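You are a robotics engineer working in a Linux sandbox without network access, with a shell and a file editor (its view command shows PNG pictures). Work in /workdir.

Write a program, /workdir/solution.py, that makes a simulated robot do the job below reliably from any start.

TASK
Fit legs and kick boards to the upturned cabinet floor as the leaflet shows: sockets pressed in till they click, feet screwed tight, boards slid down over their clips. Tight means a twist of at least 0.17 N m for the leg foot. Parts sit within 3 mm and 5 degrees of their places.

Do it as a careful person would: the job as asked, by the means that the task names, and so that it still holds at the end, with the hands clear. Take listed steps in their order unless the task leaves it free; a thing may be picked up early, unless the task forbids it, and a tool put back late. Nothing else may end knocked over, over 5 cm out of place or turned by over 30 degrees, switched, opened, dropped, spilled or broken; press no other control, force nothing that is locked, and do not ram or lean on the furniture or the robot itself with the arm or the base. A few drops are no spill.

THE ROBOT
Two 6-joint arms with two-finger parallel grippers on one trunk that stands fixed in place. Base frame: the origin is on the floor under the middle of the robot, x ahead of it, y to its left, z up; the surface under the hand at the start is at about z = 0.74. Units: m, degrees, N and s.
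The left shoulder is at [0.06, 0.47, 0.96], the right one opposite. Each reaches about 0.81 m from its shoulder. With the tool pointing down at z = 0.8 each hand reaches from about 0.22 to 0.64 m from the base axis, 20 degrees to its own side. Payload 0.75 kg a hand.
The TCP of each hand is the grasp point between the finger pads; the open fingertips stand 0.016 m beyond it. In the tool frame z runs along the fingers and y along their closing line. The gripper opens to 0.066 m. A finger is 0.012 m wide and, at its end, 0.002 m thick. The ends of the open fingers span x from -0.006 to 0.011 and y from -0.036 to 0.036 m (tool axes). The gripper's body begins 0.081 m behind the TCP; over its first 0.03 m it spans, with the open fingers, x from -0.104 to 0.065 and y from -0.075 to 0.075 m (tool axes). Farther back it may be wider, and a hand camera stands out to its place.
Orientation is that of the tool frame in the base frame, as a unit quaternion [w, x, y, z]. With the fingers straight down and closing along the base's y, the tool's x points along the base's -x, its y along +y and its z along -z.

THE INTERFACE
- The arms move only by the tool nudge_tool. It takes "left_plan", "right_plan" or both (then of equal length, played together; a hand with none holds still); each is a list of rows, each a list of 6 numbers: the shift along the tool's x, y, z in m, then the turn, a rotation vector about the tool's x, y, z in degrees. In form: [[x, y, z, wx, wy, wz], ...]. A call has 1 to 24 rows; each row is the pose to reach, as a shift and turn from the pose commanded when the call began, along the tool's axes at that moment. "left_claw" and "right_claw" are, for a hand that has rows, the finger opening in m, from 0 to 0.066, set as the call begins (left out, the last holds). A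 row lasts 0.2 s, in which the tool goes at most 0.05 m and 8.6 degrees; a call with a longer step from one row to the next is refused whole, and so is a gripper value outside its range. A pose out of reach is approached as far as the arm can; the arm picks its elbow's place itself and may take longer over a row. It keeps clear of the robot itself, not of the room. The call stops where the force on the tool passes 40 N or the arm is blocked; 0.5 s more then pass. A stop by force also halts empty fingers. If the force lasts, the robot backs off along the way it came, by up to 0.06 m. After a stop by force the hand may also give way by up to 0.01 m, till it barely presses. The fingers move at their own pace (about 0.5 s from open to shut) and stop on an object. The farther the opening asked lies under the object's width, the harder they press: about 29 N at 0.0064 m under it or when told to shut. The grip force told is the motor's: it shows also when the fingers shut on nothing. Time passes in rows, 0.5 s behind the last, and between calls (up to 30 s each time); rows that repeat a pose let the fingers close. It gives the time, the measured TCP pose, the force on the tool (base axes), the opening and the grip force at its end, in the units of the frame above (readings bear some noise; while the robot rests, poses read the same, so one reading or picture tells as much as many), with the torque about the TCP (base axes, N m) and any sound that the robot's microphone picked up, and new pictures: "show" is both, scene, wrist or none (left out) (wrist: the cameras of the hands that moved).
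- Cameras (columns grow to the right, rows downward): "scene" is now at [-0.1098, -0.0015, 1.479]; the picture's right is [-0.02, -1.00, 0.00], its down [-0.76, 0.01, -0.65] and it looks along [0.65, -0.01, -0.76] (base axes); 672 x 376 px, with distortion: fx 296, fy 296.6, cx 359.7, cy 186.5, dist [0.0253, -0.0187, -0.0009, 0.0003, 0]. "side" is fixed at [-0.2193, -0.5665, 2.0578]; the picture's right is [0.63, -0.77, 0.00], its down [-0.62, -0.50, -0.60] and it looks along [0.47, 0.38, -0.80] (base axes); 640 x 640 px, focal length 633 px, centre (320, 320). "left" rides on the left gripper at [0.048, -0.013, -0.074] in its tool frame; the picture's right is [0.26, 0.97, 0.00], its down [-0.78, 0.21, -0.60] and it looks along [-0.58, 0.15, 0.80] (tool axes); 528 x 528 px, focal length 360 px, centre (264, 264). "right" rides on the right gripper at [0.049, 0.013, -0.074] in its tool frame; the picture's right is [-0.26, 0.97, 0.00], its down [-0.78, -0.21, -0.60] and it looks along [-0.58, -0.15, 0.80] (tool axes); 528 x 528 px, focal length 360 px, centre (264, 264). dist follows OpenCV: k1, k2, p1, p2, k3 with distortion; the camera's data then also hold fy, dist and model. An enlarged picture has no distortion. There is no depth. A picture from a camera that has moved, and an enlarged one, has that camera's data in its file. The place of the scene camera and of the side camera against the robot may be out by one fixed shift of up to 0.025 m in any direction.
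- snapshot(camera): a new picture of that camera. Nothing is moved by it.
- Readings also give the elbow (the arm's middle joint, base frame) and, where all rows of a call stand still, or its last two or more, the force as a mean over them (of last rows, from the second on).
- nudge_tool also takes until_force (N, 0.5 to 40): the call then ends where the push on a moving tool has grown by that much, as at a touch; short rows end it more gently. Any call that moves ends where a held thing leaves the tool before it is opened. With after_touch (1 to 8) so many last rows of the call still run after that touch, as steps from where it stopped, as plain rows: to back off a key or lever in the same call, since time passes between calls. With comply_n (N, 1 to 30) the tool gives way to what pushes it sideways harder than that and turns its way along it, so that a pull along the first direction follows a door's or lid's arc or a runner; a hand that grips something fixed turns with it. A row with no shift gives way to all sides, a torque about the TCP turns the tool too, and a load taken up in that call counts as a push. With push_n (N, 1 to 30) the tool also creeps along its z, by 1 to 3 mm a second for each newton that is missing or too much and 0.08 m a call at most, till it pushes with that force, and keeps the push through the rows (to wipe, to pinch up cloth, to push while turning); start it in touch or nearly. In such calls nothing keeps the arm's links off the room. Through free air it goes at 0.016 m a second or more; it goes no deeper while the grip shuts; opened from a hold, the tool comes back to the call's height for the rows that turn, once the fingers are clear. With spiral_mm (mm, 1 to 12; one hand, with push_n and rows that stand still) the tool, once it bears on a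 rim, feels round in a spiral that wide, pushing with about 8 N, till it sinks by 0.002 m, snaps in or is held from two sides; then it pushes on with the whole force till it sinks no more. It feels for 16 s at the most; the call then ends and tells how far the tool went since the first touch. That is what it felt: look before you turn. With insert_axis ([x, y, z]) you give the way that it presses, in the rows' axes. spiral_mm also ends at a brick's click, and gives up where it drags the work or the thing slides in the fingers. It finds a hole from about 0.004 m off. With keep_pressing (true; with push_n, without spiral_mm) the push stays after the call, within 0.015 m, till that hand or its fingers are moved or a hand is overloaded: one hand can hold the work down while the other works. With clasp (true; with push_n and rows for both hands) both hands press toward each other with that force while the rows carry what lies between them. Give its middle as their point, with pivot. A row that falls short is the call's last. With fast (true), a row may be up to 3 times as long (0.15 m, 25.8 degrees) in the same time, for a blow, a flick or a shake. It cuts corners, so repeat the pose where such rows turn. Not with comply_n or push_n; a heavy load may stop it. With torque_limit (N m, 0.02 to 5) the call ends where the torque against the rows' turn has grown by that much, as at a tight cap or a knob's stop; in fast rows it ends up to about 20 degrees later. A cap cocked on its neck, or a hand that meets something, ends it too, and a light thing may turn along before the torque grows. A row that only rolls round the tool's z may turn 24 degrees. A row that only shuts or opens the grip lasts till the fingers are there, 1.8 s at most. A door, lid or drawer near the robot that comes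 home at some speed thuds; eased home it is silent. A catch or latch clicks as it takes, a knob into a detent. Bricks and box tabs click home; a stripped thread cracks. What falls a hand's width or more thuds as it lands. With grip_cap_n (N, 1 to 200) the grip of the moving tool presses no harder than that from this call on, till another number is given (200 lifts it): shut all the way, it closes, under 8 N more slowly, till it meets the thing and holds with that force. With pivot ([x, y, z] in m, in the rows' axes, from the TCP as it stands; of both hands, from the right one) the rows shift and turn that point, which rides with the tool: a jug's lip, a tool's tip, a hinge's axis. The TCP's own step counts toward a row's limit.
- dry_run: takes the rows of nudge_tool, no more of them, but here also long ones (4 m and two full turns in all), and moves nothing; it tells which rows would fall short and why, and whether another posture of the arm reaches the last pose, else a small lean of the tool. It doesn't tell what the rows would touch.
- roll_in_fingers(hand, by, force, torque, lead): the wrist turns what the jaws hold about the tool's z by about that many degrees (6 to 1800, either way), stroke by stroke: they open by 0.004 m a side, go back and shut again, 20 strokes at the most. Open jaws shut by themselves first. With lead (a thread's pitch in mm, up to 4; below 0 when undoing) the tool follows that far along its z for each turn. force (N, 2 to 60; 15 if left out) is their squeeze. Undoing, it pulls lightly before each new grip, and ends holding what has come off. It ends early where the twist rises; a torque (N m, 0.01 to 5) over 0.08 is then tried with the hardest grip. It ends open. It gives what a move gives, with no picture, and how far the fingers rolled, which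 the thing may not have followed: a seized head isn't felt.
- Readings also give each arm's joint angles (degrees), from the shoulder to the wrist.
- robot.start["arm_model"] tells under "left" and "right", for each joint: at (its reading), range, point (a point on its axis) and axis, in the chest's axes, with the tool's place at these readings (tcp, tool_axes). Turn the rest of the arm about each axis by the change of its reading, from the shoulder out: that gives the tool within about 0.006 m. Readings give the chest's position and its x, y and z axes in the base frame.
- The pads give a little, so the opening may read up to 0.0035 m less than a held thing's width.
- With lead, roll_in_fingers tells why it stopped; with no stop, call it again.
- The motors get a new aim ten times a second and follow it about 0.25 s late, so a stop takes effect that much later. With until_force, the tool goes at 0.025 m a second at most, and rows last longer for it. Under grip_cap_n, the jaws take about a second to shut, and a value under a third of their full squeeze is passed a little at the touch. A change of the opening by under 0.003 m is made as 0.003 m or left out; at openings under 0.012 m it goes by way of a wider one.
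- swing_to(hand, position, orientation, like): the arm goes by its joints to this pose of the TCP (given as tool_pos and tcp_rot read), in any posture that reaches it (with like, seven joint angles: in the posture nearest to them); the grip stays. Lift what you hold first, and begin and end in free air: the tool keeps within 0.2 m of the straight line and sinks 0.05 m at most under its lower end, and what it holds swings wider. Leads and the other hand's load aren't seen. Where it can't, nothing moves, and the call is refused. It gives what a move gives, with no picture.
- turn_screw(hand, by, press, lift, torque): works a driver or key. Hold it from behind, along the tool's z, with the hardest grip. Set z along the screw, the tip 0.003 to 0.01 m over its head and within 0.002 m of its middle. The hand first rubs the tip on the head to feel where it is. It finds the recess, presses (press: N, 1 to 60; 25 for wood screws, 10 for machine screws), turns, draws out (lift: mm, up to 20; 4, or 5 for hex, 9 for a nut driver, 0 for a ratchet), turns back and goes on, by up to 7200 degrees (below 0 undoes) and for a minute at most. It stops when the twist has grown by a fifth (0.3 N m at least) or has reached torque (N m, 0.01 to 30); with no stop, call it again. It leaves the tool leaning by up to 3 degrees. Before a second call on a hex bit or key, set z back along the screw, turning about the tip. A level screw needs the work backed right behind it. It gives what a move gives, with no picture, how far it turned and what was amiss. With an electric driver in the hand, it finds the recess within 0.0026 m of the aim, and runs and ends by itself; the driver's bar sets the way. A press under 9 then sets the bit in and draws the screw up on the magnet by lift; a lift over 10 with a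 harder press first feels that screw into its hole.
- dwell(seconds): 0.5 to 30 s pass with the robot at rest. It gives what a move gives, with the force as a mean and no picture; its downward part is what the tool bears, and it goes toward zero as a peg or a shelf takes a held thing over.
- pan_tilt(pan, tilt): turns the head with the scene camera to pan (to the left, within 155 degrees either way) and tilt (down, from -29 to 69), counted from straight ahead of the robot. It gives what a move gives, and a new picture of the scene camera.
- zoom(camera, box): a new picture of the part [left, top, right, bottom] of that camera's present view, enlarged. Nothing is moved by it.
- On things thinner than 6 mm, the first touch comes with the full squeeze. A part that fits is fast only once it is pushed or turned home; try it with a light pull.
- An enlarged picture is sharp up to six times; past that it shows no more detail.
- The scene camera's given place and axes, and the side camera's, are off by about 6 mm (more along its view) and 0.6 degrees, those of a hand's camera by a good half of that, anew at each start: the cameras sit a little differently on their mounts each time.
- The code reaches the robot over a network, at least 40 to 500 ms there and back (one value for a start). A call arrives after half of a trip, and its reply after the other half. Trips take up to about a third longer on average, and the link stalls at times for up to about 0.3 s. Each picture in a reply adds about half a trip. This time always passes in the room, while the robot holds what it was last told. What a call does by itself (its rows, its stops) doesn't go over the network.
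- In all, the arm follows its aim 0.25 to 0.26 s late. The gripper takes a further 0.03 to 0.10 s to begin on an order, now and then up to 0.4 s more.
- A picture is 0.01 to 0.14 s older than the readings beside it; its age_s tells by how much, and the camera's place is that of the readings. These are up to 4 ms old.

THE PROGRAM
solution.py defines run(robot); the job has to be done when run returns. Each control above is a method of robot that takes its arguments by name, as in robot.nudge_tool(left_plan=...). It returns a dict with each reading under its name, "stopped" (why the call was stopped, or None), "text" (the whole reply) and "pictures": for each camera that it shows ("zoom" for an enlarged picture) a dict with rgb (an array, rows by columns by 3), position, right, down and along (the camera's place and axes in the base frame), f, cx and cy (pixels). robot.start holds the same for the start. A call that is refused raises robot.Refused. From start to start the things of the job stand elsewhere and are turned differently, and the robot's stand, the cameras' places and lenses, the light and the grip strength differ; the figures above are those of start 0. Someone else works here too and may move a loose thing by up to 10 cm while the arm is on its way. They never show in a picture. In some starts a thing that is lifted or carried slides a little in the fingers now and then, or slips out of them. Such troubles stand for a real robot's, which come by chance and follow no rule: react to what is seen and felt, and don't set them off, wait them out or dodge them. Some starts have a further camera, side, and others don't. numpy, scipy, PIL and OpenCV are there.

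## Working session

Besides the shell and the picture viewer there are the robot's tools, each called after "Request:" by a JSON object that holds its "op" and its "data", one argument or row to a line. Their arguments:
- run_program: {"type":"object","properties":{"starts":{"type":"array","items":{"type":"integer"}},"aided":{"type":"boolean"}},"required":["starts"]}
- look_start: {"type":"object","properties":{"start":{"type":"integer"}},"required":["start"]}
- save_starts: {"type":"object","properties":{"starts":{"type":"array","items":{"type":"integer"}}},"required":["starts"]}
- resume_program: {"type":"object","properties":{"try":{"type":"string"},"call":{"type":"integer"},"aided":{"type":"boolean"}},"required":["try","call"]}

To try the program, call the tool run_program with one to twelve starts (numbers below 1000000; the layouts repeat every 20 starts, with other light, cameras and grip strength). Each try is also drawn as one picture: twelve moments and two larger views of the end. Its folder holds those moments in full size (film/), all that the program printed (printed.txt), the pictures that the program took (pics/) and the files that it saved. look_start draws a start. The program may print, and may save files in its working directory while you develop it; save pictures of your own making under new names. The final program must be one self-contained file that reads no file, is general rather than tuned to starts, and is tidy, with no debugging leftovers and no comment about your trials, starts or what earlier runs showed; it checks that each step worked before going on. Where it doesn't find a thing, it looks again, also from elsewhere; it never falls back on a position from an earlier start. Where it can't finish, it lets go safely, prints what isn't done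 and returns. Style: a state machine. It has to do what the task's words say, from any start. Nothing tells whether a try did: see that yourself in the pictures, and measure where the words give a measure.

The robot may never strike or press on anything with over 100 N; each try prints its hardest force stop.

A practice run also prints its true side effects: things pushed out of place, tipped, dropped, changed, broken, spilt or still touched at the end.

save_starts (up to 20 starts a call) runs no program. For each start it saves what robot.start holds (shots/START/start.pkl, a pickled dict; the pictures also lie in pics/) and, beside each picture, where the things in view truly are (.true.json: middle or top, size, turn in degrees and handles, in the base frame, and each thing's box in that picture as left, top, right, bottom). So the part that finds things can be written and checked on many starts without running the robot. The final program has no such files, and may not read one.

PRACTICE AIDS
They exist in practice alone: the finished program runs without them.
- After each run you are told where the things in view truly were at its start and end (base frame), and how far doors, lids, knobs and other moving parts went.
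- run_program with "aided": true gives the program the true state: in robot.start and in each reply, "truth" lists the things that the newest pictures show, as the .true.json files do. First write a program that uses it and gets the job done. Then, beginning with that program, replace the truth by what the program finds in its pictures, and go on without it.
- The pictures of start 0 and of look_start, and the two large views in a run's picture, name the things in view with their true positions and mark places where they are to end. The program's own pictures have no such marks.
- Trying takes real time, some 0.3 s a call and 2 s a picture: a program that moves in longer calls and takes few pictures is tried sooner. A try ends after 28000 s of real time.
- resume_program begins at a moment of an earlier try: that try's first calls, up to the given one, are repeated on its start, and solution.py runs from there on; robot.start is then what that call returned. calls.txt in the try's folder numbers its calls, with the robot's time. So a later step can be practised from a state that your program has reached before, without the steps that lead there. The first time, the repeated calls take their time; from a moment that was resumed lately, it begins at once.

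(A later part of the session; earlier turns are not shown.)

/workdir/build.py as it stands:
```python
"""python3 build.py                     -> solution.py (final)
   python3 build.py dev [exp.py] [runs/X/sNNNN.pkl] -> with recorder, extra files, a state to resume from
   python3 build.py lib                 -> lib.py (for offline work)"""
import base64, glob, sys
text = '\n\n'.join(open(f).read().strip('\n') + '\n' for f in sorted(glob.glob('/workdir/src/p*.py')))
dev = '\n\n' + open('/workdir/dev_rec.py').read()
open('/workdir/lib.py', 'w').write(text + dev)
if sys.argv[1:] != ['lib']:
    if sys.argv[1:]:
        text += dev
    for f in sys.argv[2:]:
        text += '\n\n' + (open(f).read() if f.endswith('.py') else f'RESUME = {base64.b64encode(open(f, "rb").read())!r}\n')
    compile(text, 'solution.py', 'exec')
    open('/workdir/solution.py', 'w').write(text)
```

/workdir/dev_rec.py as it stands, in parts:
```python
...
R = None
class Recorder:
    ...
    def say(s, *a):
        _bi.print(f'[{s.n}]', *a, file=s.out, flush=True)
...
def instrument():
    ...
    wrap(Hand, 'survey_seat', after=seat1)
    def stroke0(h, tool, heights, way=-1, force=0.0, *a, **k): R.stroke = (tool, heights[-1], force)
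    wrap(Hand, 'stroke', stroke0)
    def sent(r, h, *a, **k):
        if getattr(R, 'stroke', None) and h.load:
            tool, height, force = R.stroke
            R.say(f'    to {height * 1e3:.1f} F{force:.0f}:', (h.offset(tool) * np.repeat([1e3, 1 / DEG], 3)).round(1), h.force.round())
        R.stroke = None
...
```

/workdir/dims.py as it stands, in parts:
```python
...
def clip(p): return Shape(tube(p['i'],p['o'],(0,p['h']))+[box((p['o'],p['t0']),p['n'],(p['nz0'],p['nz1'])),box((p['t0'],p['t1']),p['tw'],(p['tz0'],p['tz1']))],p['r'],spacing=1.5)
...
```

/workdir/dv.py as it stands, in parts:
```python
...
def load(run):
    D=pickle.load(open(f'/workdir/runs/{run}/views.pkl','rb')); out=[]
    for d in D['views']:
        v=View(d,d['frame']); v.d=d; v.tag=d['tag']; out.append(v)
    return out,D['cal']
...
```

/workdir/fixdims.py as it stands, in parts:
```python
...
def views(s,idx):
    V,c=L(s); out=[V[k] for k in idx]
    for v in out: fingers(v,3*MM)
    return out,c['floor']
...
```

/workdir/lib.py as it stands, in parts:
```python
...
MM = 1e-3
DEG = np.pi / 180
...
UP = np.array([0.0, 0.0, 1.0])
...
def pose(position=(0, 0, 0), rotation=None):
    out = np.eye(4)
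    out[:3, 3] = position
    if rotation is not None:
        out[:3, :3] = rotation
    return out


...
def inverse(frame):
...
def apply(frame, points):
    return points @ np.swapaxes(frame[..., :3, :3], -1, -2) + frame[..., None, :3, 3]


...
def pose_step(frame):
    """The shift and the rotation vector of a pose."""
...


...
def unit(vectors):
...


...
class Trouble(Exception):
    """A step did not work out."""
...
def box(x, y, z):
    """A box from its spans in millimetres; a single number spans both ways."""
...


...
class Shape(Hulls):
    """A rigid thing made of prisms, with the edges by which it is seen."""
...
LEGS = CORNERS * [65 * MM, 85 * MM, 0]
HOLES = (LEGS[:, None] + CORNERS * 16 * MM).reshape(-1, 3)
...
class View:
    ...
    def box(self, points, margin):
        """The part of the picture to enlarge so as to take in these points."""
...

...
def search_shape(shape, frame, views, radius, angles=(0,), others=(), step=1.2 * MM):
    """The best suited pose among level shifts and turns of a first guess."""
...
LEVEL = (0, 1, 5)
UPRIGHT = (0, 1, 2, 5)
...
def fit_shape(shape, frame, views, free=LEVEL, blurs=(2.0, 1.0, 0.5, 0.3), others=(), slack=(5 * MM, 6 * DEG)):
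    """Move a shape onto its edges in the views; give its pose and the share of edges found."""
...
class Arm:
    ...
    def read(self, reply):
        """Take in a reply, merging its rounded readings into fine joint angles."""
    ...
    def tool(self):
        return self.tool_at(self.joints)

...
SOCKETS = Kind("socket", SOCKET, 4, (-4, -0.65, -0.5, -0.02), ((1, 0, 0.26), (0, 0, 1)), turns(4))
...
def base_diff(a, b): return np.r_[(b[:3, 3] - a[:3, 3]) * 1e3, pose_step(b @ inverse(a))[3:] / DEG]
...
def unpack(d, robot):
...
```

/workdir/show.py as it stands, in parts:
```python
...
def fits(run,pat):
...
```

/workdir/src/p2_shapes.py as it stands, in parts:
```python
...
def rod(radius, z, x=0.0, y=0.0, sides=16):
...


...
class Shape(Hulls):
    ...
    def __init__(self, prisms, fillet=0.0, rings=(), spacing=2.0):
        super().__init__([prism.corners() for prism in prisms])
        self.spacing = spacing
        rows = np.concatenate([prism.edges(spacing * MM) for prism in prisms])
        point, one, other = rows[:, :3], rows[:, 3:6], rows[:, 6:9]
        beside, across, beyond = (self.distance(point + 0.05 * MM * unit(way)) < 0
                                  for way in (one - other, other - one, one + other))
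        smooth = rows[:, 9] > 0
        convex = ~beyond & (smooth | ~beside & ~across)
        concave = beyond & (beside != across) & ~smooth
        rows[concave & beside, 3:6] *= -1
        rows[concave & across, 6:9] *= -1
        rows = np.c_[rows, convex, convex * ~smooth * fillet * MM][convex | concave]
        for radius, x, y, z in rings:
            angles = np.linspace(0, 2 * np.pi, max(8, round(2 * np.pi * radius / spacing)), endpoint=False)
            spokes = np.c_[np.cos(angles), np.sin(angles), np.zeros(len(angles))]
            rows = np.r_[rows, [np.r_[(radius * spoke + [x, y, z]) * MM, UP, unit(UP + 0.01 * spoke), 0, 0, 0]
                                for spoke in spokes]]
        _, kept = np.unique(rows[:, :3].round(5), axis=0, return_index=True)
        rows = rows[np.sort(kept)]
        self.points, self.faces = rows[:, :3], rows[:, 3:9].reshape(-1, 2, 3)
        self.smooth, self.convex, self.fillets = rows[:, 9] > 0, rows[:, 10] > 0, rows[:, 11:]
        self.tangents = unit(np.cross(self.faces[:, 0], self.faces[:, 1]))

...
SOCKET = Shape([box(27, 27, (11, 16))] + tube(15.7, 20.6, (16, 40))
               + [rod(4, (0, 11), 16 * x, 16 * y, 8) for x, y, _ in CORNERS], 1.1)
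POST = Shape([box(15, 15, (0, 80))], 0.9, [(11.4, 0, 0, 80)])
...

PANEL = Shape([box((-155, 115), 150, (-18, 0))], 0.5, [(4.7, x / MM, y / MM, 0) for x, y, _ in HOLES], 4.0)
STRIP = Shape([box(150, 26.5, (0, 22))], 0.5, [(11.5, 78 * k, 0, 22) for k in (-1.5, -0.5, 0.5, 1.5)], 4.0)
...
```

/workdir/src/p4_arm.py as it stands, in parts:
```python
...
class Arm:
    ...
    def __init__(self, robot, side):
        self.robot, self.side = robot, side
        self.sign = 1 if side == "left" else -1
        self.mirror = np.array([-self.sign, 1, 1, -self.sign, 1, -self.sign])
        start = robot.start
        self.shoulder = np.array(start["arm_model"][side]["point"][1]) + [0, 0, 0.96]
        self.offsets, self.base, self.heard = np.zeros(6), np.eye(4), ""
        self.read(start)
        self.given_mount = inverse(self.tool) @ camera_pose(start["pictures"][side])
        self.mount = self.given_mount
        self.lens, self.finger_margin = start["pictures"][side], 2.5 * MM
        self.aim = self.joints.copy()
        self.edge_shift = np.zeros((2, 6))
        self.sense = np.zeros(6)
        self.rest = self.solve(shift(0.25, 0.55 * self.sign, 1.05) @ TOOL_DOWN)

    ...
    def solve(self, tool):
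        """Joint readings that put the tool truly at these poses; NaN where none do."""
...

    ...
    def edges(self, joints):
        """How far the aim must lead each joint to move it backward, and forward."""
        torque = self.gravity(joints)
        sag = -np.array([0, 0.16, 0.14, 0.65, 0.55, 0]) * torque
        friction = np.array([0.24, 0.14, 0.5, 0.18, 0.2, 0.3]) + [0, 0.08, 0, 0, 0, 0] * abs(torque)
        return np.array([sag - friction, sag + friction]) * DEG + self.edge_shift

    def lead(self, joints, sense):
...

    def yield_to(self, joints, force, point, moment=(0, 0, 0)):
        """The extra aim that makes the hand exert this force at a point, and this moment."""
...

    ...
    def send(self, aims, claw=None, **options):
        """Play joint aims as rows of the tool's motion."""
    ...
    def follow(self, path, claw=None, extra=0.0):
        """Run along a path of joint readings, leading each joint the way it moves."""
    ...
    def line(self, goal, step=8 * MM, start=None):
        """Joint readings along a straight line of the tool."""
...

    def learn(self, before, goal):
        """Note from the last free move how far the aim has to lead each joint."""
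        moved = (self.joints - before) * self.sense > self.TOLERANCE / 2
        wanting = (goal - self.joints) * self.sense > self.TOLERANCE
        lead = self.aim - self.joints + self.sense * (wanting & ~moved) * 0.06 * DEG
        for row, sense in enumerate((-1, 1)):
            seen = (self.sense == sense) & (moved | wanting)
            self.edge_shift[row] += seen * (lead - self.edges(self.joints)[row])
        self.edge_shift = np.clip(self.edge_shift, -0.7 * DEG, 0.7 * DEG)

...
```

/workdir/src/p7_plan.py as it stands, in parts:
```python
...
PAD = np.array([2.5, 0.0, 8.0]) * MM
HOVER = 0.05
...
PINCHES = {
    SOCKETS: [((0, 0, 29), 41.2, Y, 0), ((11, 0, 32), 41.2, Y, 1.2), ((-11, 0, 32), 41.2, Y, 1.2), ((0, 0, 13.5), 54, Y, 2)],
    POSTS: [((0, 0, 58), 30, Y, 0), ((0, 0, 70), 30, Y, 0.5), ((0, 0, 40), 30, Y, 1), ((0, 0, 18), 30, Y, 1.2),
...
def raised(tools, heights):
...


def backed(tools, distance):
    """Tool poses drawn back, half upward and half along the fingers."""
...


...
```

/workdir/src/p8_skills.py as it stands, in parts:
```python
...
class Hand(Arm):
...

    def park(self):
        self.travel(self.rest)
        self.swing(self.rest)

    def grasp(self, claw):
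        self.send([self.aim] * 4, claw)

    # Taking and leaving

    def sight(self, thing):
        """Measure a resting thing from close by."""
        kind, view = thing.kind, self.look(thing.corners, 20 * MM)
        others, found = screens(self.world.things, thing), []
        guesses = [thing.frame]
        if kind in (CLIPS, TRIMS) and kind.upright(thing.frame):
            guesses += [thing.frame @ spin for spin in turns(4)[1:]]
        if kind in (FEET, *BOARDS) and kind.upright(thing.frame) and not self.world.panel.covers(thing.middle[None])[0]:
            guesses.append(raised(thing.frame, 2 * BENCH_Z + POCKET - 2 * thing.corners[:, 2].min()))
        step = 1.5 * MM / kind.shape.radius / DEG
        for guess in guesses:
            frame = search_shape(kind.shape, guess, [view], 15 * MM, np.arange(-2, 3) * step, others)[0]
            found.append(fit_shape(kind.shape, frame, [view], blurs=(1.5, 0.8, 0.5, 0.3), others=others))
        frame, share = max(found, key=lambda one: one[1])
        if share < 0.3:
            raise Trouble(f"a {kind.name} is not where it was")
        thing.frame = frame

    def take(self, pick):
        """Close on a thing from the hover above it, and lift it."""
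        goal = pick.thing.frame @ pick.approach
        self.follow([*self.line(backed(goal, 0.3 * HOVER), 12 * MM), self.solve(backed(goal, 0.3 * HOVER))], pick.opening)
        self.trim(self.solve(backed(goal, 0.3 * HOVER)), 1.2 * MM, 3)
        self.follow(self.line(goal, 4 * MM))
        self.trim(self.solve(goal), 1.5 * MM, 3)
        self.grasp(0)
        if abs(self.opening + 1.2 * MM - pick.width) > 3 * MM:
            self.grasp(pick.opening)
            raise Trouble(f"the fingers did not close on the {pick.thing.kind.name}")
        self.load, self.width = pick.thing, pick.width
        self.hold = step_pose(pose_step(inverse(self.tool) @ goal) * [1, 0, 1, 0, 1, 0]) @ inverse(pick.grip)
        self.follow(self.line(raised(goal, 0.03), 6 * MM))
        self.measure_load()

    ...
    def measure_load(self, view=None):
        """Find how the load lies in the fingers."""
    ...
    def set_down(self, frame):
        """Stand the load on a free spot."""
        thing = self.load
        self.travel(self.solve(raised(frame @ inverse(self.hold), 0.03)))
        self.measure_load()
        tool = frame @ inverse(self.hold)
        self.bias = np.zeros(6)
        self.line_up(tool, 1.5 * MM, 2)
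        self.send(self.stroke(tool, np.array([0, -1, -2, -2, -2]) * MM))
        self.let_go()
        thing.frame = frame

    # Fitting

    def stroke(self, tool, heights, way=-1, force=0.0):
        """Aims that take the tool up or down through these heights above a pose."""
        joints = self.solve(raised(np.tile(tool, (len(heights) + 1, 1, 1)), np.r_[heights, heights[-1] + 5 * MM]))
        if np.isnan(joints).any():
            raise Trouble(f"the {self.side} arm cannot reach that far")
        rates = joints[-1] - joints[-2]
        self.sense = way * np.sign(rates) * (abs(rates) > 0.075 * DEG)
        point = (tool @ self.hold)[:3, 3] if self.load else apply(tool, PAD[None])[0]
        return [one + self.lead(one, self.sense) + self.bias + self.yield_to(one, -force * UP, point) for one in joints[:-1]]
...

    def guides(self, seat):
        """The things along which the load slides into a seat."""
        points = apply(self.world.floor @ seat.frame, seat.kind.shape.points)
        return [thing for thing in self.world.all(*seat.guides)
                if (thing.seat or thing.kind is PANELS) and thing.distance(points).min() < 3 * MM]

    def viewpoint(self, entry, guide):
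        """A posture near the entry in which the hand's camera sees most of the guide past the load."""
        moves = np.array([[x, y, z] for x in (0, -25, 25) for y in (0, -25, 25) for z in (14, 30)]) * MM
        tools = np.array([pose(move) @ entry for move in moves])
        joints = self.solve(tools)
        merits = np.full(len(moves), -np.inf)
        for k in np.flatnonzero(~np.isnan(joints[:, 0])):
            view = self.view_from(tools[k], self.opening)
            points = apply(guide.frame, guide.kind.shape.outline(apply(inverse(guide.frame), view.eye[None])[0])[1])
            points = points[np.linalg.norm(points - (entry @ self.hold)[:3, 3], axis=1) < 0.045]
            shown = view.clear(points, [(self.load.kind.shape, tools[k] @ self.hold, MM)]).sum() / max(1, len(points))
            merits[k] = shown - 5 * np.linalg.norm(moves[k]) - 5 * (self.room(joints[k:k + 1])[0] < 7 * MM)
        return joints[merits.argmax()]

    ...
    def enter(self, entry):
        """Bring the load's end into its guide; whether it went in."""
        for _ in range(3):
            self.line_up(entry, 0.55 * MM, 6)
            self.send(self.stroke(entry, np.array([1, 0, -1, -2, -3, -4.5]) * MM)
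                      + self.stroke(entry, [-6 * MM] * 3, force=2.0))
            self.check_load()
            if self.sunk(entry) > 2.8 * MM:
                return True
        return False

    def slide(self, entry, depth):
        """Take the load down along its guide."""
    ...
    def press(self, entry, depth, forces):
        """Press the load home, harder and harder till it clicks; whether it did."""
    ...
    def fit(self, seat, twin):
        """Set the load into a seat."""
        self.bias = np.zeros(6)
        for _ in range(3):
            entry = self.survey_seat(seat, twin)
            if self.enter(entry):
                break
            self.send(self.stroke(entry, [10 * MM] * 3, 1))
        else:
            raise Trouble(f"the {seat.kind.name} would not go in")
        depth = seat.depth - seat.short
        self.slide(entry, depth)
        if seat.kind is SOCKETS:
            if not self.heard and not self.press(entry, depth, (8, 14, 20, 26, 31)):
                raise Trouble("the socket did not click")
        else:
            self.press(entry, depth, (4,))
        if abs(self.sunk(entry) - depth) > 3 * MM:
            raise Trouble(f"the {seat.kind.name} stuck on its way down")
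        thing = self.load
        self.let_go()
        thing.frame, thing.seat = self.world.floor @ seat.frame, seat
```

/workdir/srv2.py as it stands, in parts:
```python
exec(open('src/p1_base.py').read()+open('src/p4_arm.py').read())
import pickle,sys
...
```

Request:
{"op": "resume_program", "data": {
  "try": "018_start0",
  "call": 63
}}

```text
start 0: the program ran to its end; ended at 198 s after 56 calls; force stops 0; side effects: none; picture: runs/019_start0/film.png
truly, at the start (base frame, m): leg post middle [0.671, 0.342, 0.78], turned -5.0 degrees; leg post middle [0.285, 0.141, 0.78], turned -83.0 degrees; leg post middle [0.472, 0.499, 0.78], turned 76.0 degrees; leg post middle [0.61, 0.279, 0.78], turned -123.0 degrees; kick board clip middle [0.569, 0.416, 0.747], turned 128.0 degrees; kick board clip middle [0.427, 0.42, 0.747], turned 111.0 degrees; kick board clip middle [0.307, 0.559, 0.747], turned 176.0 degrees; kick board clip middle [0.756, 0.391, 0.747], turned -66.0 degrees; long kick board middle [0.731, -0.405, 0.785], turned 83.0 degrees; short kick board middle [0.308, -0.344, 0.785], turned 101.0 degrees; corner trim middle [0.658, -0.416, 0.785], turned -128.0 degrees; leg socket middle [0.335, 0.252, 0.76], turned -94.0 degrees; leg socket middle [0.309, 0.366, 0.76], turned -83.0 degrees; leg socket middle [0.671, 0.05, 0.76], turned -35.0 degrees; leg socket middle [0.501, 0.255, 0.76], turned -158.0 degrees; leg foot middle [0.563, -0.42, 0.759], turned -98.0 degrees
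truly, at the end (base frame, m): leg post middle [0.671, 0.342, 0.78], turned -5.0 degrees; leg post middle [0.285, 0.141, 0.78], turned -83.0 degrees; leg post middle [0.472, 0.499, 0.78], turned 76.0 degrees; leg post middle [0.61, 0.279, 0.78], turned -123.0 degrees; kick board clip middle [0.569, 0.416, 0.747], turned 128.0 degrees; kick board clip middle [0.427, 0.42, 0.747], turned 111.0 degrees; kick board clip middle [0.307, 0.559, 0.747], turned 176.0 degrees; kick board clip middle [0.756, 0.391, 0.747], turned -66.0 degrees; long kick board middle [0.731, -0.405, 0.785], turned 83.0 degrees; short kick board middle [0.308, -0.344, 0.785], turned 101.0 degrees; corner trim middle [0.658, -0.416, 0.785], turned -128.0 degrees; leg socket middle [0.544, 0.136, 0.768], turned -90.0 degrees; leg socket middle [0.398, 0.083, 0.778], turned -119.0 degrees; leg socket middle [0.671, 0.05, 0.76], turned -35.0 degrees; leg socket middle [0.501, 0.255, 0.76], turned -158.0 degrees; leg foot middle [0.563, -0.42, 0.759], turned -98.0 degrees
Setback: the fingers did not close on the socket
```

```bash
cd /workdir && cat runs/019_start0/o.txt
```

```text
[63] == socket #0 left at [334. 250. 760.] tilt 5 cost 0.0 t=0 real=1/0
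[65]   seen [-0.09 -0.28  0.   -0.31] 0.56
[70]   in hand [-1.26  0.73  1.   -0.35  0.09 -0.19] gap 40.0 0.69
[72]   in hand [ 0.3  -0.09  5.94  0.17 -0.62 -0.29] gap 40.0 0.69
[72]   entry [ 0.81  0.18 -1.3   0.03] 0.58 tilt 5 [-37.  59.  43.   8.  74. -34.]
[73]     to 2.0 F0: [-0.9  2.8  0.3  0.2  0.4 -0.2] [-2.  2.  4.]
[74]     to 2.0 F0: [ 3.  -0.2  2.9 -0.3 -0.4  0.4] [0. 1. 1.]
[75]     to 2.0 F0: [0.1 0.8 1.  0.1 0.2 0.4] [-2.  1.  0.]
[76]     to 2.0 F0: [ 0.9 -0.8  3.   0.  -0.2  0. ] [0. 0. 1.]
[77]     to 2.0 F0: [-2.6  0.5  0.4  0.2  0.4 -0.2] [-4.  2.  1.]
[78]     to 2.0 F0: [-0.1 -1.3  2.  -0.2 -0.3 -0.3] [-2.  2.  2.]
[79]     to -6.0 F2: [-0.3 -0.2 -3.3  0.   0.1 -0.1] [-6.  4.  6.]
[80]     to -11.0 F0: [ 0.  -0.1 -4.7  0.1  0.  -0. ] [-7.  5.  8.]
[81]     to -11.0 F4: [ 0.1 -0.2 -6.2 -0.1 -0.2 -0. ] [-0.  0. 13.]
[82]     to -11.0 F9: [ 0.1 -0.1 -6.5 -0.1 -0.2  0. ] [ 1. -1. 15.]
[83]     to -11.0 F8: [-0.   0.  -6.6  0.  -0.1  0. ] [-5.  4. 13.]
[84]    !! nudge_tool snap None
[84]     to -11.0 F14: [ 0.1 -0.1 -9.9 -0.1 -0.3 -0. ] [ 4. -2. 14.]
[85]     to -9.9 F0: [-1.   0.6 -9.2  0.2  0.2  0.1] [-7.  5. -4.]
[91]   floor [-0.64  0.46  0.21] 0.73
[91] == socket #1 left at [308. 364. 760.] tilt 0 cost 0.0 t=146 real=75/70
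[93]   seen [ 0.35  0.23  0.   -0.38] 0.73
[98]   in hand [-0.51  0.92  0.96 -0.65 -0.15 -0.14] gap 40.0 0.72
[100]   in hand [ 0.03  0.04 -0.03 -0.17  0.01 -0.07] gap 40.0 0.72
[101]     to 2.0 F0: [-2.6 -1.8  2.4 -0.   0.  -0. ] [ 0. -1.  1.]
[102]     to 2.0 F0: [-0.6  0.5  0.9  0.2  0.1 -0.1] [1. 0. 2.]
[103]     to -2.0 F0: [-0.4  0.9 -0.7  0.3  0.1 -0.1] [-3.  2.  7.]
[109]   floor [0.02 0.   0.  ] 0.73
[109] == socket #1 right at [396.  79. 778.] tilt 30 cost 0.4 t=182 real=115/108
[112]   seen [-1.08  1.07  0.    0.12] 0.54
[119] >>> Setback: the fingers did not close on the socket
[119] END t=198 real=130/123
```

```bash
cd /workdir && cat > lg.py <<'E'
"""lg.py RUN from to : per-call readings"""
from lib import *
import sys,pickle
D=pickle.load(open(f'runs/{sys.argv[1]}/log.pkl','rb')); job=unpack(D['last'],None)
for l in D['log']:
    if int(sys.argv[2])<=l['n']<=int(sys.argv[3]):
        r,k=l['reply'],l['args']
        if 'time_s' not in r: print(l['n'],l['name'],k); continue
        h=job.hands[0 if 'left_plan' in k or k.get('hand')=='left' else 1]; h.read(r)
        print(l['n'],l['name'][:5],h.side[0],len(k.get(h.side+'_plan',[])),k.get(h.side+'_claw',''),f"t={r['time_s']}",(h.tool[:3,3]*1e3).round(1),(h.joints/DEG).round(1),'F',h.force.round(),'M',h.moment,f'gap {h.opening*1e3:.1f}',r[h.side+'_grasp_force'],r.get('heard',''))
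E
python3 lg.py 019_start0 110 119; python3 show.py 019_start0 65 70 72 112
```

```text
110 nudge r 24 0.0552 t=188.1 [384.6  68.  931.6] [59.6 39.1 60.9 -1.1 48.4 -2.2] F [-4. -4. -0.] M [-0.07  0.01  0.04] gap 55.1 0.0 
111 nudge r 7 0.0552 t=190.1 [385.   68.9 843.1] [59.6 45.3 66.9 -1.  36.5 -2.5] F [0. 1. 2.] M [-0.06 -0.01  0.  ] gap 55.1 0.1 
112 zoom {'camera': 'right', 'box': [77, 0, 361, 284]}
113 nudge r 4 0.0552 t=191.6 [392.   76.3 810.5] [59.3 50.2 64.3 -0.5 33.9 -3.1] F [-4. -4.  1.] M [-0.01  0.01 -0.02] gap 55.1 0.1 
114 nudge r 4  t=192.9 [394.9  80.7 797.3] [59.3 52.7 62.  -0.4 33.7 -3.1] F [-3. -4.  1.] M [-0.05 -0.08  0.  ] gap 55.1 0.0 
115 nudge r 1  t=193.7 [394.9  80.2 795.9] [59.3 52.7 62.4 -0.6 33.3 -2.8] F [ 3.  5. -3.] M [-0.03  0.01  0.01] gap 55.1 0.1 
116 nudge r 1  t=194.4 [393.1  80.1 796.7] [59.5 52.5 62.6 -0.8 33.5 -2.8] F [ 4.  7. -2.] M [-0.01  0.06  0.  ] gap 55.1 0.0 
117 nudge r 1  t=195.2 [392.3  78.7 793.6] [59.4 52.7 62.7 -0.3 33.6 -3.3] F [-1.  0.  1.] M [ 0.06 -0.03 -0.01] gap 55.1 0.0 
118 nudge r 4 0.0 t=196.8 [392.7  78.4 792.1] [59.2 52.8 62.8  0.2 33.4 -3.9] F [-1.  0.  4.] M [-0.08  0.02 -0.05] gap 52.7 29.2 
119 nudge r 4 0.0552 t=198.1 [392.6  76.9 789.3] [59.3 52.9 63.  -0.3 33.4 -3.4] F [-1. -1.  1.] M [ 0.05 -0.03 -0.02] gap 54.7 0.2 
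```

View /workdir/tmp/s.jpg

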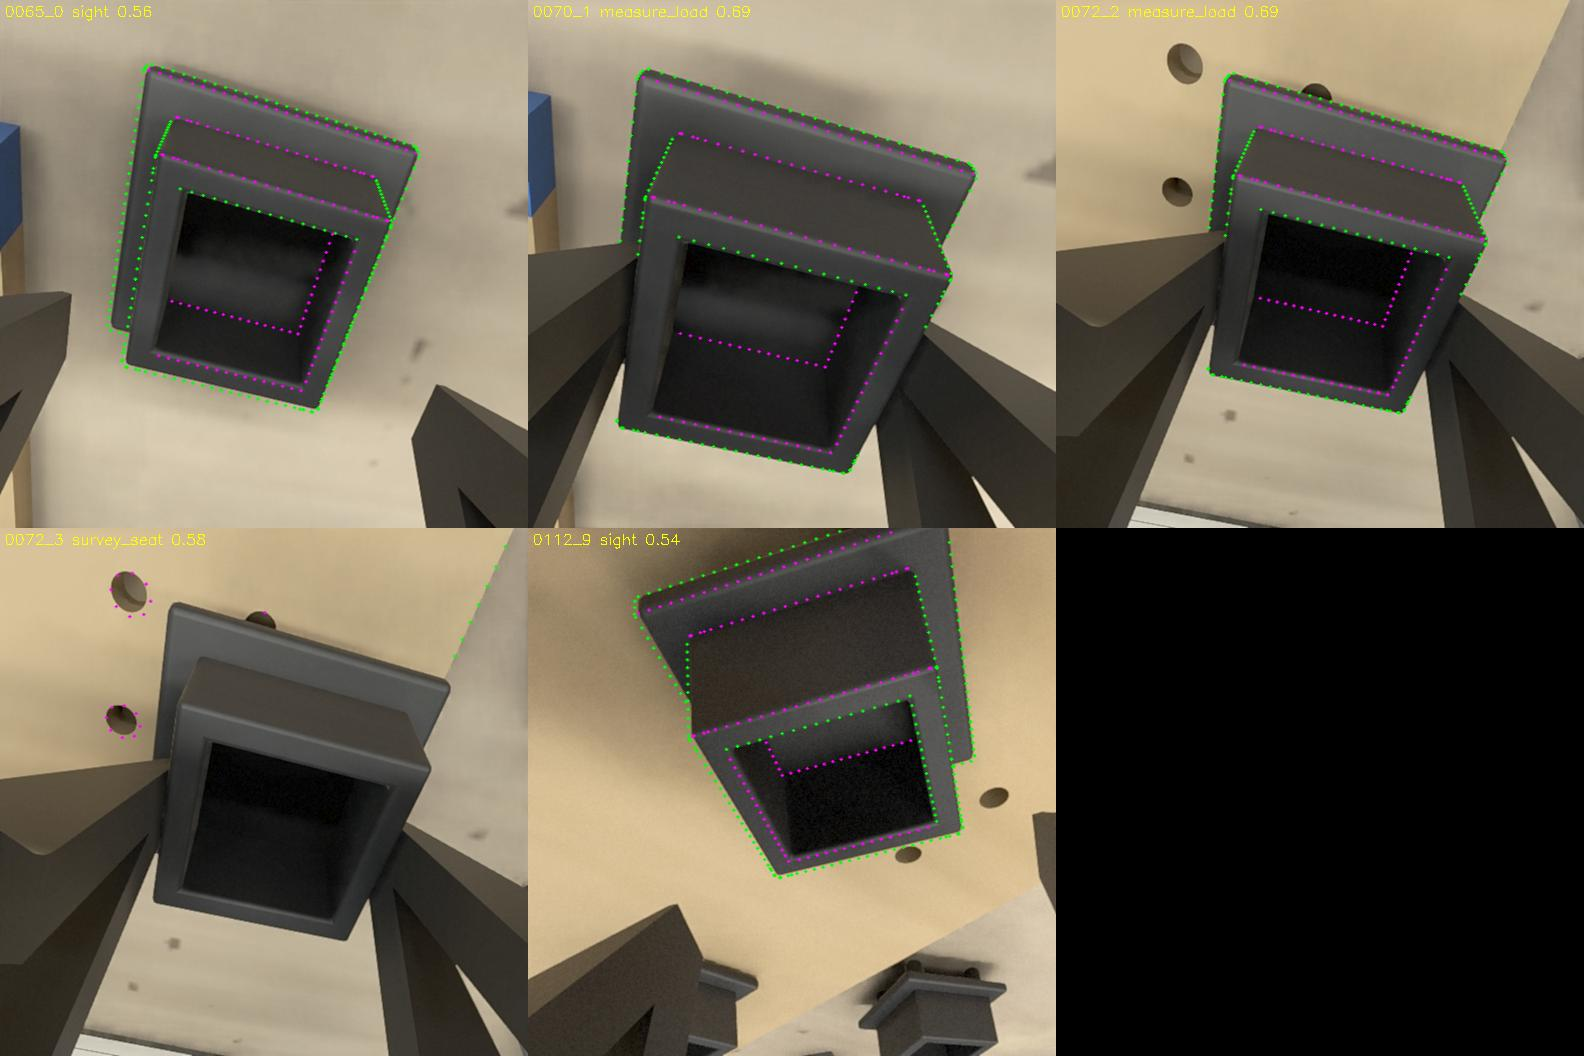

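```bash
cd /workdir && cat > tmp/t.py <<'E'
import sys; sys.path.insert(0,'/workdir')
from show import *
for d in list(fits('019_start0','0072_3')):
    v=d['views'][0]
    for r in (3.9,4.1,4.3,4.5,4.7):
        S=Shape([box((-155,115),150,(-18,0))],0.5,[(r,x/MM,y/MM,0) for x,y,_ in HOLES],1.5)
        f=search_shape(S,d['start'],[v],5*MM,(0,),d['others'],.8*MM)[0]
        for free in (LEVEL,UPRIGHT):
            g,sh=fit_shape(S,f,[v],free,(1,.5,.3,.2),d['others']); c=pose(LEGS[3]); print(r,len(free),base_diff(d['start']@c,g@c),round(sh,3))
D=pickle.load(open('runs/013_start0/views.pkl','rb')); print([x['tag'] for x in D['views']])
E
python3 tmp/t.py
```

```text
3.9 3 [-0.22 -0.18  0.    0.    0.    0.16] 0.762
3.9 4 [-0.24 -0.18  0.07  0.    0.    0.19] 0.762
4.1 3 [-0.12 -0.12  0.    0.    0.    0.21] 0.874
4.1 4 [ 0.03 -0.15 -0.36  0.    0.    0.02] 0.916
4.3 3 [ 0.04 -0.2   0.    0.    0.    0.11] 0.722
4.3 4 [ 0.21 -0.17 -0.63  0.    0.   -0.16] 0.763
4.5 3 [ 0.37 -0.22  0.    0.    0.    0.1 ] 0.631
4.5 4 [ 0.51  0.06 -0.91  0.    0.    0.05] 0.637
4.7 3 [ 0.6  -0.24  0.    0.    0.    0.08] 0.597
4.7 4 [ 0.78  0.14 -1.05  0.    0.    0.09] 0.585
['tile', 'tile', 'tile', 'tile', 'tile', 'tile', 'tile', 'tile', 'leg post', 'wide leg post', 'leg post', 'wide leg post', 'leg post', 'wide leg post', 'leg post', 'wide leg post', 'leg post', 'wide leg post', 'leg post', 'wide leg post', 'leg post', 'wide leg post', 'leg post', 'wide leg post', 'kick board clip', 'wide kick board clip', 'kick board clip', 'wide kick board clip', 'kick board clip', 'wide kick board clip', 'kick board clip', 'wide kick board clip', 'kick board clip', 'wide kick board clip', 'kick board clip', 'wide kick board clip', 'kick board clip', 'wide kick board clip', 'kick board clip', 'wide kick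 board clip', 'long kick board', 'wide long kick board', 'long kick board', 'wide long kick board', 'long kick board', 'wide long kick board', 'long kick board', 'wide long kick board', 'long kick board', 'wide long kick board', 'long kick board', 'wide long kick board', 'long kick board', 'wide long kick board', 'long kick board', 'wide long kick board', 'short kick board', 'wide short kick board', 'short kick board', 'wide short kick board', 'short kick board', 'wide short kick board', 'short kick board', 'wide short kick board', 'short kick board', 'wide short kick board', 'short kick board', 'wide short kick board', 'short kick board', 'wide short kick board', 'short kick board', 'wide short kick board', 'corner trim', 'wide corner trim', 'corner trim', 'wide corner trim', 'corner trim', 'wide corner trim', 'corner trim', 'wide corner trim', 'corner trim', 'wide corner trim', 'corner trim', 'wide corner trim', 'corner trim', 'wide corner trim', 'corner trim', 'wide corner trim', 'leg socket', 'wide leg socket', 'leg socket', 'wide leg socket', 'leg socket', 'wide leg socket', 'leg socket', 'wide leg socket', 'leg socket', 'wide leg socket', 'leg socket', 'wide leg socket', 'leg socket', 'wide leg socket', 'leg socket', 'wide leg socket', 'leg foot', 'wide leg foot', 'leg foot', 'wide leg foot', 'leg foot', 'wide leg foot', 'leg foot', 'wide leg foot', 'leg foot', 'wide leg foot', 'leg foot', 'wide leg foot', 'leg foot', 'wide leg foot', 'leg foot', 'wide leg foot']
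```

```bash
cd /workdir && python3 - <<'E'
p='src/p2_shapes.py'; s=open(p).read()
s=s.replace("[(4.7, x / MM","[(4.1, x / MM").replace("max(8, round(2 * np.pi * radius / spacing))","max(16, round(2 * np.pi * radius / spacing))").replace("rod(4, (0, 11), 16 * x","rod(3.5, (0, 11), 16 * x")
open(p,'w').write(s)
p='src/p7_plan.py'; s=open(p).read()
s=s.replace("SOCKETS: [((0, 0, 29), 41.2, Y, 0), ((11, 0, 32), 41.2, Y, 1.2), ((-11, 0, 32), 41.2, Y, 1.2)","SOCKETS: [((0, 0, 30.5), 41.2, Y, 0), ((11, 0, 32), 41.2, Y, 1.2), ((-11, 0, 32), 41.2, Y, 1.2)")
open(p,'w').write(s)
p='src/p8_skills.py'; s=open(p).read()
s=s.replace('''        frame, share = max(found, key=lambda one: one[1])
        if share < 0.3:''','''        frame = max(found, key=lambda one: one[1])[0]
        frame, share = fit_shape(kind.shape, frame, [view], UPRIGHT, (0.8, 0.5, 0.3), others)
        if share < 0.3:''').replace("blurs=(1.5, 0.8, 0.5, 0.3), others=others))","blurs=(1.5, 0.8, 0.5), others=others))")
a=s.index('        self.follow([*self.line(backed(goal, 0.3 * HOVER)'); b=s.index('        self.grasp(0)')
s=s[:a]+'''        self.bias, back = np.zeros(6), unit(UP - goal[:3, 2])
        self.line_up(goal, 22 * MM, 2.5 * MM, 3, back)
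        self.send(self.stroke(goal, np.array([17, 12, 8, 5, 3, 1.5, 0, 0, 0]) * MM, along=back))
        if np.linalg.norm(self.offset(goal)[:3]) > 2.2 * MM:
            self.learn(goal, 0.6)
            self.line_up(goal, 0, 2.2 * MM, 2, back)
'''+s[b:]
s=s.replace('''        self.line_up(tool, 1.5 * MM, 2)
        self.send(self.stroke(tool, np.array([0, -1, -2, -2, -2]) * MM))
''','''        self.line_up(tool, 5 * MM, 2.5 * MM, 2)
        self.send(self.stroke(tool, np.array([3.5, 2, 0.5, -1, -2.5, -2.5]) * MM))
''')
a=s.index('    # Fitting'); b=s.index('    def guides(')
fine='''    # Fine moves

    def stroke(self, tool, distances, way=-1, force=0.0, along=UP):
        """Aims that take the tool through these distances from a pose, going away (1) or toward it (-1)."""
        joints = self.solve(np.array([pose(distance * along) @ tool for distance in (*distances, distances[-1] + 5 * MM)]))
        if np.isnan(joints).any():
            raise Trouble(f"the {self.side} arm cannot reach that far")
        rates = joints[-1] - joints[-2]
        self.sense = way * np.sign(rates) * (abs(rates) > 0.075 * DEG)
        return [one + self.lead(one, self.sense) + self.bias + self.yield_to(one, -force * along, self.tip(tool)) for one in joints[:-1]]

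    def tip(self, tool):
        """The foot of the load, or else the point between the pads."""
        return (tool @ self.hold)[:3, 3] if self.load else apply(tool, PAD[None])[0]

    def offset(self, tool):
        """How far the tip lies and is turned from where it would be with the tool in this pose."""
        return np.r_[self.tip(self.tool) - self.tip(tool), pose_step(self.tool @ inverse(tool))[3:]]

    def learn(self, tool, gain):
        self.bias = np.clip(self.bias + gain * (self.solve(tool) - self.joints), -2 * DEG, 2 * DEG)

    def line_up(self, tool, distance, within, tries, along=UP):
        """Dip toward a pose again and again, learning where to aim, till the tip stops on its line."""
        goal = pose(distance * along) @ tool
        for _ in range(tries):
            self.send(self.stroke(goal, [8 * MM] * 2, 1, along=along)
                      + self.stroke(goal, np.array([7, 5.5, 4, 2.5, 1, 0, 0, 0]) * MM, along=along))
            offset, first = self.offset(goal), not self.bias.any()
            lever = self.load.kind.shape.high[0] if self.load else 0.02
            aligned = np.linalg.norm([*np.cross(offset[:3], along), offset[:3] @ along / 3, offset[5] * lever]) < within
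            self.learn(goal, 0.9 if first else 0.3 if aligned else 0.5)
            if aligned:
                break

'''
s=s[:a]+'    # Fitting\n\n'+s[b:]
s=s.replace('    # Taking and leaving',fine+'    # Taking and leaving')
s=s.replace('''            self.line_up(entry, 0.55 * MM, 6)
            self.send(self.stroke(entry, np.array([1, 0, -1, -2, -3, -4.5]) * MM)''','''            self.line_up(entry, 3 * MM, 0.8 * MM, 4)
            self.send(self.stroke(entry, np.array([1.5, 0, -1.5, -3, -4.5]) * MM)''')
s=s.replace('''        self.slide(entry, depth)
        if seat.kind is SOCKETS:
            if not self.heard and not self.press(entry, depth, (8, 14, 20, 26, 31)):
                raise Trouble("the socket did not click")
        else:
''','''        if seat.kind is SOCKETS:
            if not self.press(entry, depth, (4, 11, 18, 24, 30)):
                raise Trouble("the socket did not click")
        else:
            self.slide(entry, depth)
''')
s=s.replace("for x in (0, -25, 25) for y in (0, -25, 25) for z in (14, 30)]","for x in (0, -20, 20, -45, 45) for y in (0, -20, 20, -45, 45) for z in (16, 30)]")
s=s.replace("merits[k] = shown - 5 * np.linalg.norm(moves[k]) - 5 *","merits[k] = shown - 4 * np.linalg.norm(moves[k]) - 5 *")
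s=s.replace('''        self.follow(self.line(raised(goal, 0.03), 6 * MM))
        self.measure_load()''','''        self.follow(self.line(raised(goal, 0.03), 6 * MM))
        self.measure_load()''')
open(p,'w').write(s)
p='src/p4_arm.py'; s=open(p).read()
a=s.index('    def learn(self, before, goal):'); s=s[:a].rstrip()+'\n'
s=s.replace("        self.edge_shift = np.zeros((2, 6))\n","").replace(" * DEG + self.edge_shift"," * DEG")
open(p,'w').write(s)
p='dev_rec.py'; s=open(p).read()
s=s.replace("if getattr(R, 'stroke', None) and h.load:","if R.stroke:").replace("R.stroke = (tool, heights[-1], force)","R.stroke = (tool, heights[-1], force) if h.load else (tool, heights[-1], -1)")
s=s.replace("R.say(f'    to {height * 1e3:.1f} F{force:.0f}:',","R.say(f'    to {height * 1e3:.1f} F{force:.0f}:' if force >= 0 else '    free',")
open(p,'w').write(s)
E
python3 build.py dev
```

```text
(no output)
```

Request:
{"op": "run_program", "data": {
  "starts": [0,1,3]
}}

```text
start 0: the program ran to its end; ended at 122 s after 65 calls; force stops 0; side effects: none; picture: runs/020_start0/film.png
truly, at the start (base frame, m): leg post middle [0.671, 0.342, 0.78], turned -5.0 degrees; leg post middle [0.285, 0.141, 0.78], turned -83.0 degrees; leg post middle [0.472, 0.499, 0.78], turned 76.0 degrees; leg post middle [0.61, 0.279, 0.78], turned -123.0 degrees; kick board clip middle [0.569, 0.416, 0.747], turned 128.0 degrees; kick board clip middle [0.427, 0.42, 0.747], turned 111.0 degrees; kick board clip middle [0.307, 0.559, 0.747], turned 176.0 degrees; kick board clip middle [0.756, 0.391, 0.747], turned -66.0 degrees; long kick board middle [0.731, -0.405, 0.785], turned 83.0 degrees; short kick board middle [0.308, -0.344, 0.785], turned 101.0 degrees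; corner trim middle [0.658, -0.416, 0.785], turned -128.0 degrees; leg socket middle [0.335, 0.252, 0.76], turned -94.0 degrees; leg socket middle [0.309, 0.366, 0.76], turned -83.0 degrees; leg socket middle [0.671, 0.05, 0.76], turned -35.0 degrees; leg socket middle [0.501, 0.255, 0.76], turned -158.0 degrees; leg foot middle [0.563, -0.42, 0.759], turned -98.0 degrees
truly, at the end (base frame, m): leg post middle [0.671, 0.342, 0.78], turned -5.0 degrees; leg post middle [0.285, 0.141, 0.78], turned -83.0 degrees; leg post middle [0.472, 0.499, 0.78], turned 76.0 degrees; leg post middle [0.61, 0.279, 0.78], turned -123.0 degrees; kick board clip middle [0.569, 0.416, 0.747], turned 128.0 degrees; kick board clip middle [0.427, 0.42, 0.747], turned 111.0 degrees; kick board clip middle [0.307, 0.559, 0.747], turned 176.0 degrees; kick board clip middle [0.756, 0.391, 0.747], turned -66.0 degrees; long kick board middle [0.731, -0.405, 0.785], turned 83.0 degrees; short kick board middle [0.308, -0.344, 0.785], turned 101.0 degrees; corner trim middle [0.658, -0.416, 0.785], turned -128.0 degrees; leg socket middle [0.335, 0.252, 0.76], turned -94.0 degrees; leg socket middle [0.363, 0.343, 0.76], turned -83.0 degrees; leg socket middle [0.671, 0.05, 0.76], turned -35.0 degrees; leg socket middle [0.501, 0.255, 0.76], turned -158.0 degrees; leg foot middle [0.563, -0.42, 0.759], turned -98.0 degrees
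Setback: a socket is not where it was

start 1: the program ran to its end; ended at 169 s after 89 calls; force stops 0; side effects: none; picture: runs/020_start1/film.png
truly, at the start (base frame, m): leg post middle [0.659, 0.301, 0.78], turned 150.0 degrees; leg post middle [0.304, 0.473, 0.78], turned 161.0 degrees; leg post middle [0.672, 0.054, 0.78], turned -18.0 degrees; leg post middle [0.354, 0.584, 0.78], turned 94.0 degrees; kick board clip middle [0.334, 0.314, 0.747], turned -85.0 degrees; kick board clip middle [0.69, 0.476, 0.747], turned 16.0 degrees; kick board clip middle [0.536, 0.482, 0.747], turned -169.0 degrees; kick board clip middle [0.532, 0.632, 0.747], turned -15.0 degrees; long kick board middle [0.413, -0.236, 0.793], turned -7.0 degrees; short kick board middle [0.404, -0.311, 0.793], turned -7.0 degrees; corner trim middle [0.562, -0.398, 0.785], turned -100.0 degrees; leg socket middle [0.439, 0.489, 0.76], turned 63.0 degrees; leg socket middle [0.473, 0.362, 0.76], turned 97.0 degrees; leg socket middle [0.648, 0.125, 0.76], turned -67.0 degrees; leg socket middle [0.579, 0.385, 0.76], turned -45.0 degrees; leg foot middle [0.347, -0.16, 0.76], turned 164.0 degrees
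truly, at the end (base frame, m): leg post middle [0.659, 0.301, 0.78], turned 150.0 degrees; leg post middle [0.304, 0.473, 0.78], turned 161.0 degrees; leg post middle [0.672, 0.054, 0.78], turned -18.0 degrees; leg post middle [0.354, 0.584, 0.78], turned 94.0 degrees; kick board clip middle [0.334, 0.314, 0.747], turned -85.0 degrees; kick board clip middle [0.69, 0.476, 0.747], turned 16.0 degrees; kick board clip middle [0.536, 0.482, 0.747], turned -169.0 degrees; kick board clip middle [0.532, 0.632, 0.747], turned -15.0 degrees; long kick board middle [0.413, -0.236, 0.793], turned -7.0 degrees; short kick board middle [0.404, -0.311, 0.793], turned -7.0 degrees; corner trim middle [0.562, -0.398, 0.785], turned -100.0 degrees; leg socket middle [0.498, 0.547, 0.76], turned 61.0 degrees; leg socket middle [0.545, 0.185, 0.767], turned 90.0 degrees; leg socket middle [0.648, 0.125, 0.76], turned -67.0 degrees; leg socket middle [0.579, 0.385, 0.76], turned -45.0 degrees; leg foot middle [0.347, -0.16, 0.76], turned 164.0 degrees
Setback: a socket is not where it was

start 3: the program ran to its end; ended at 354 s after 154 calls; force stops 0; side effects: none; picture: runs/020_start3/film.png
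truly, at the start (base frame, m): leg post middle [0.392, -0.084, 0.78], turned 85.0 degrees; leg post middle [0.472, 0.386, 0.78], turned 7.0 degrees; leg post middle [0.472, 0.098, 0.78], turned 1.0 degrees; leg post middle [0.621, 0.049, 0.78], turned -93.0 degrees; kick board clip middle [0.65, 0.304, 0.747], turned -63.0 degrees; kick board clip middle [0.511, 0.32, 0.747], turned -113.0 degrees; kick board clip middle [0.689, 0.231, 0.747], turned -107.0 degrees; kick board clip middle [0.671, 0.114, 0.747], turned 106.0 degrees; long kick board middle [0.505, -0.45, 0.793], turned 8.0 degrees; short kick board middle [0.516, -0.525, 0.793], turned 8.0 degrees; corner trim middle [0.722, -0.606, 0.785], turned -146.0 degrees; leg socket middle [0.381, -0.204, 0.76], turned -11.0 degrees; leg socket middle [0.415, 0.218, 0.76], turned 21.0 degrees; leg socket middle [0.548, 0.053, 0.76], turned -9.0 degrees; leg socket middle [0.547, 0.216, 0.76], turned 60.0 degrees; leg foot middle [0.373, -0.352, 0.759], turned 140.0 degrees
truly, at the end (base frame, m): leg post middle [0.392, -0.084, 0.78], turned 85.0 degrees; leg post middle [0.472, 0.386, 0.78], turned 7.0 degrees; leg post middle [0.472, 0.098, 0.78], turned 1.0 degrees; leg post middle [0.621, 0.049, 0.78], turned -93.0 degrees; kick board clip middle [0.65, 0.304, 0.747], turned -63.0 degrees; kick board clip middle [0.511, 0.32, 0.747], turned -113.0 degrees; kick board clip middle [0.689, 0.231, 0.747], turned -107.0 degrees; kick board clip middle [0.671, 0.114, 0.747], turned 106.0 degrees; long kick board middle [0.505, -0.45, 0.793], turned 8.0 degrees; short kick board middle [0.516, -0.525, 0.793], turned 8.0 degrees; corner trim middle [0.722, -0.606, 0.785], turned -146.0 degrees; leg socket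 middle [0.643, -0.064, 0.768], turned 0.0 degrees; leg socket middle [0.388, 0.103, 0.76], turned 5.0 degrees; leg socket middle [0.548, 0.053, 0.76], turned -9.0 degrees; leg socket middle [0.645, -0.233, 0.767], turned 0.0 degrees; leg foot middle [0.373, -0.352, 0.759], turned 140.0 degrees
Setback: a socket is not where it was
```

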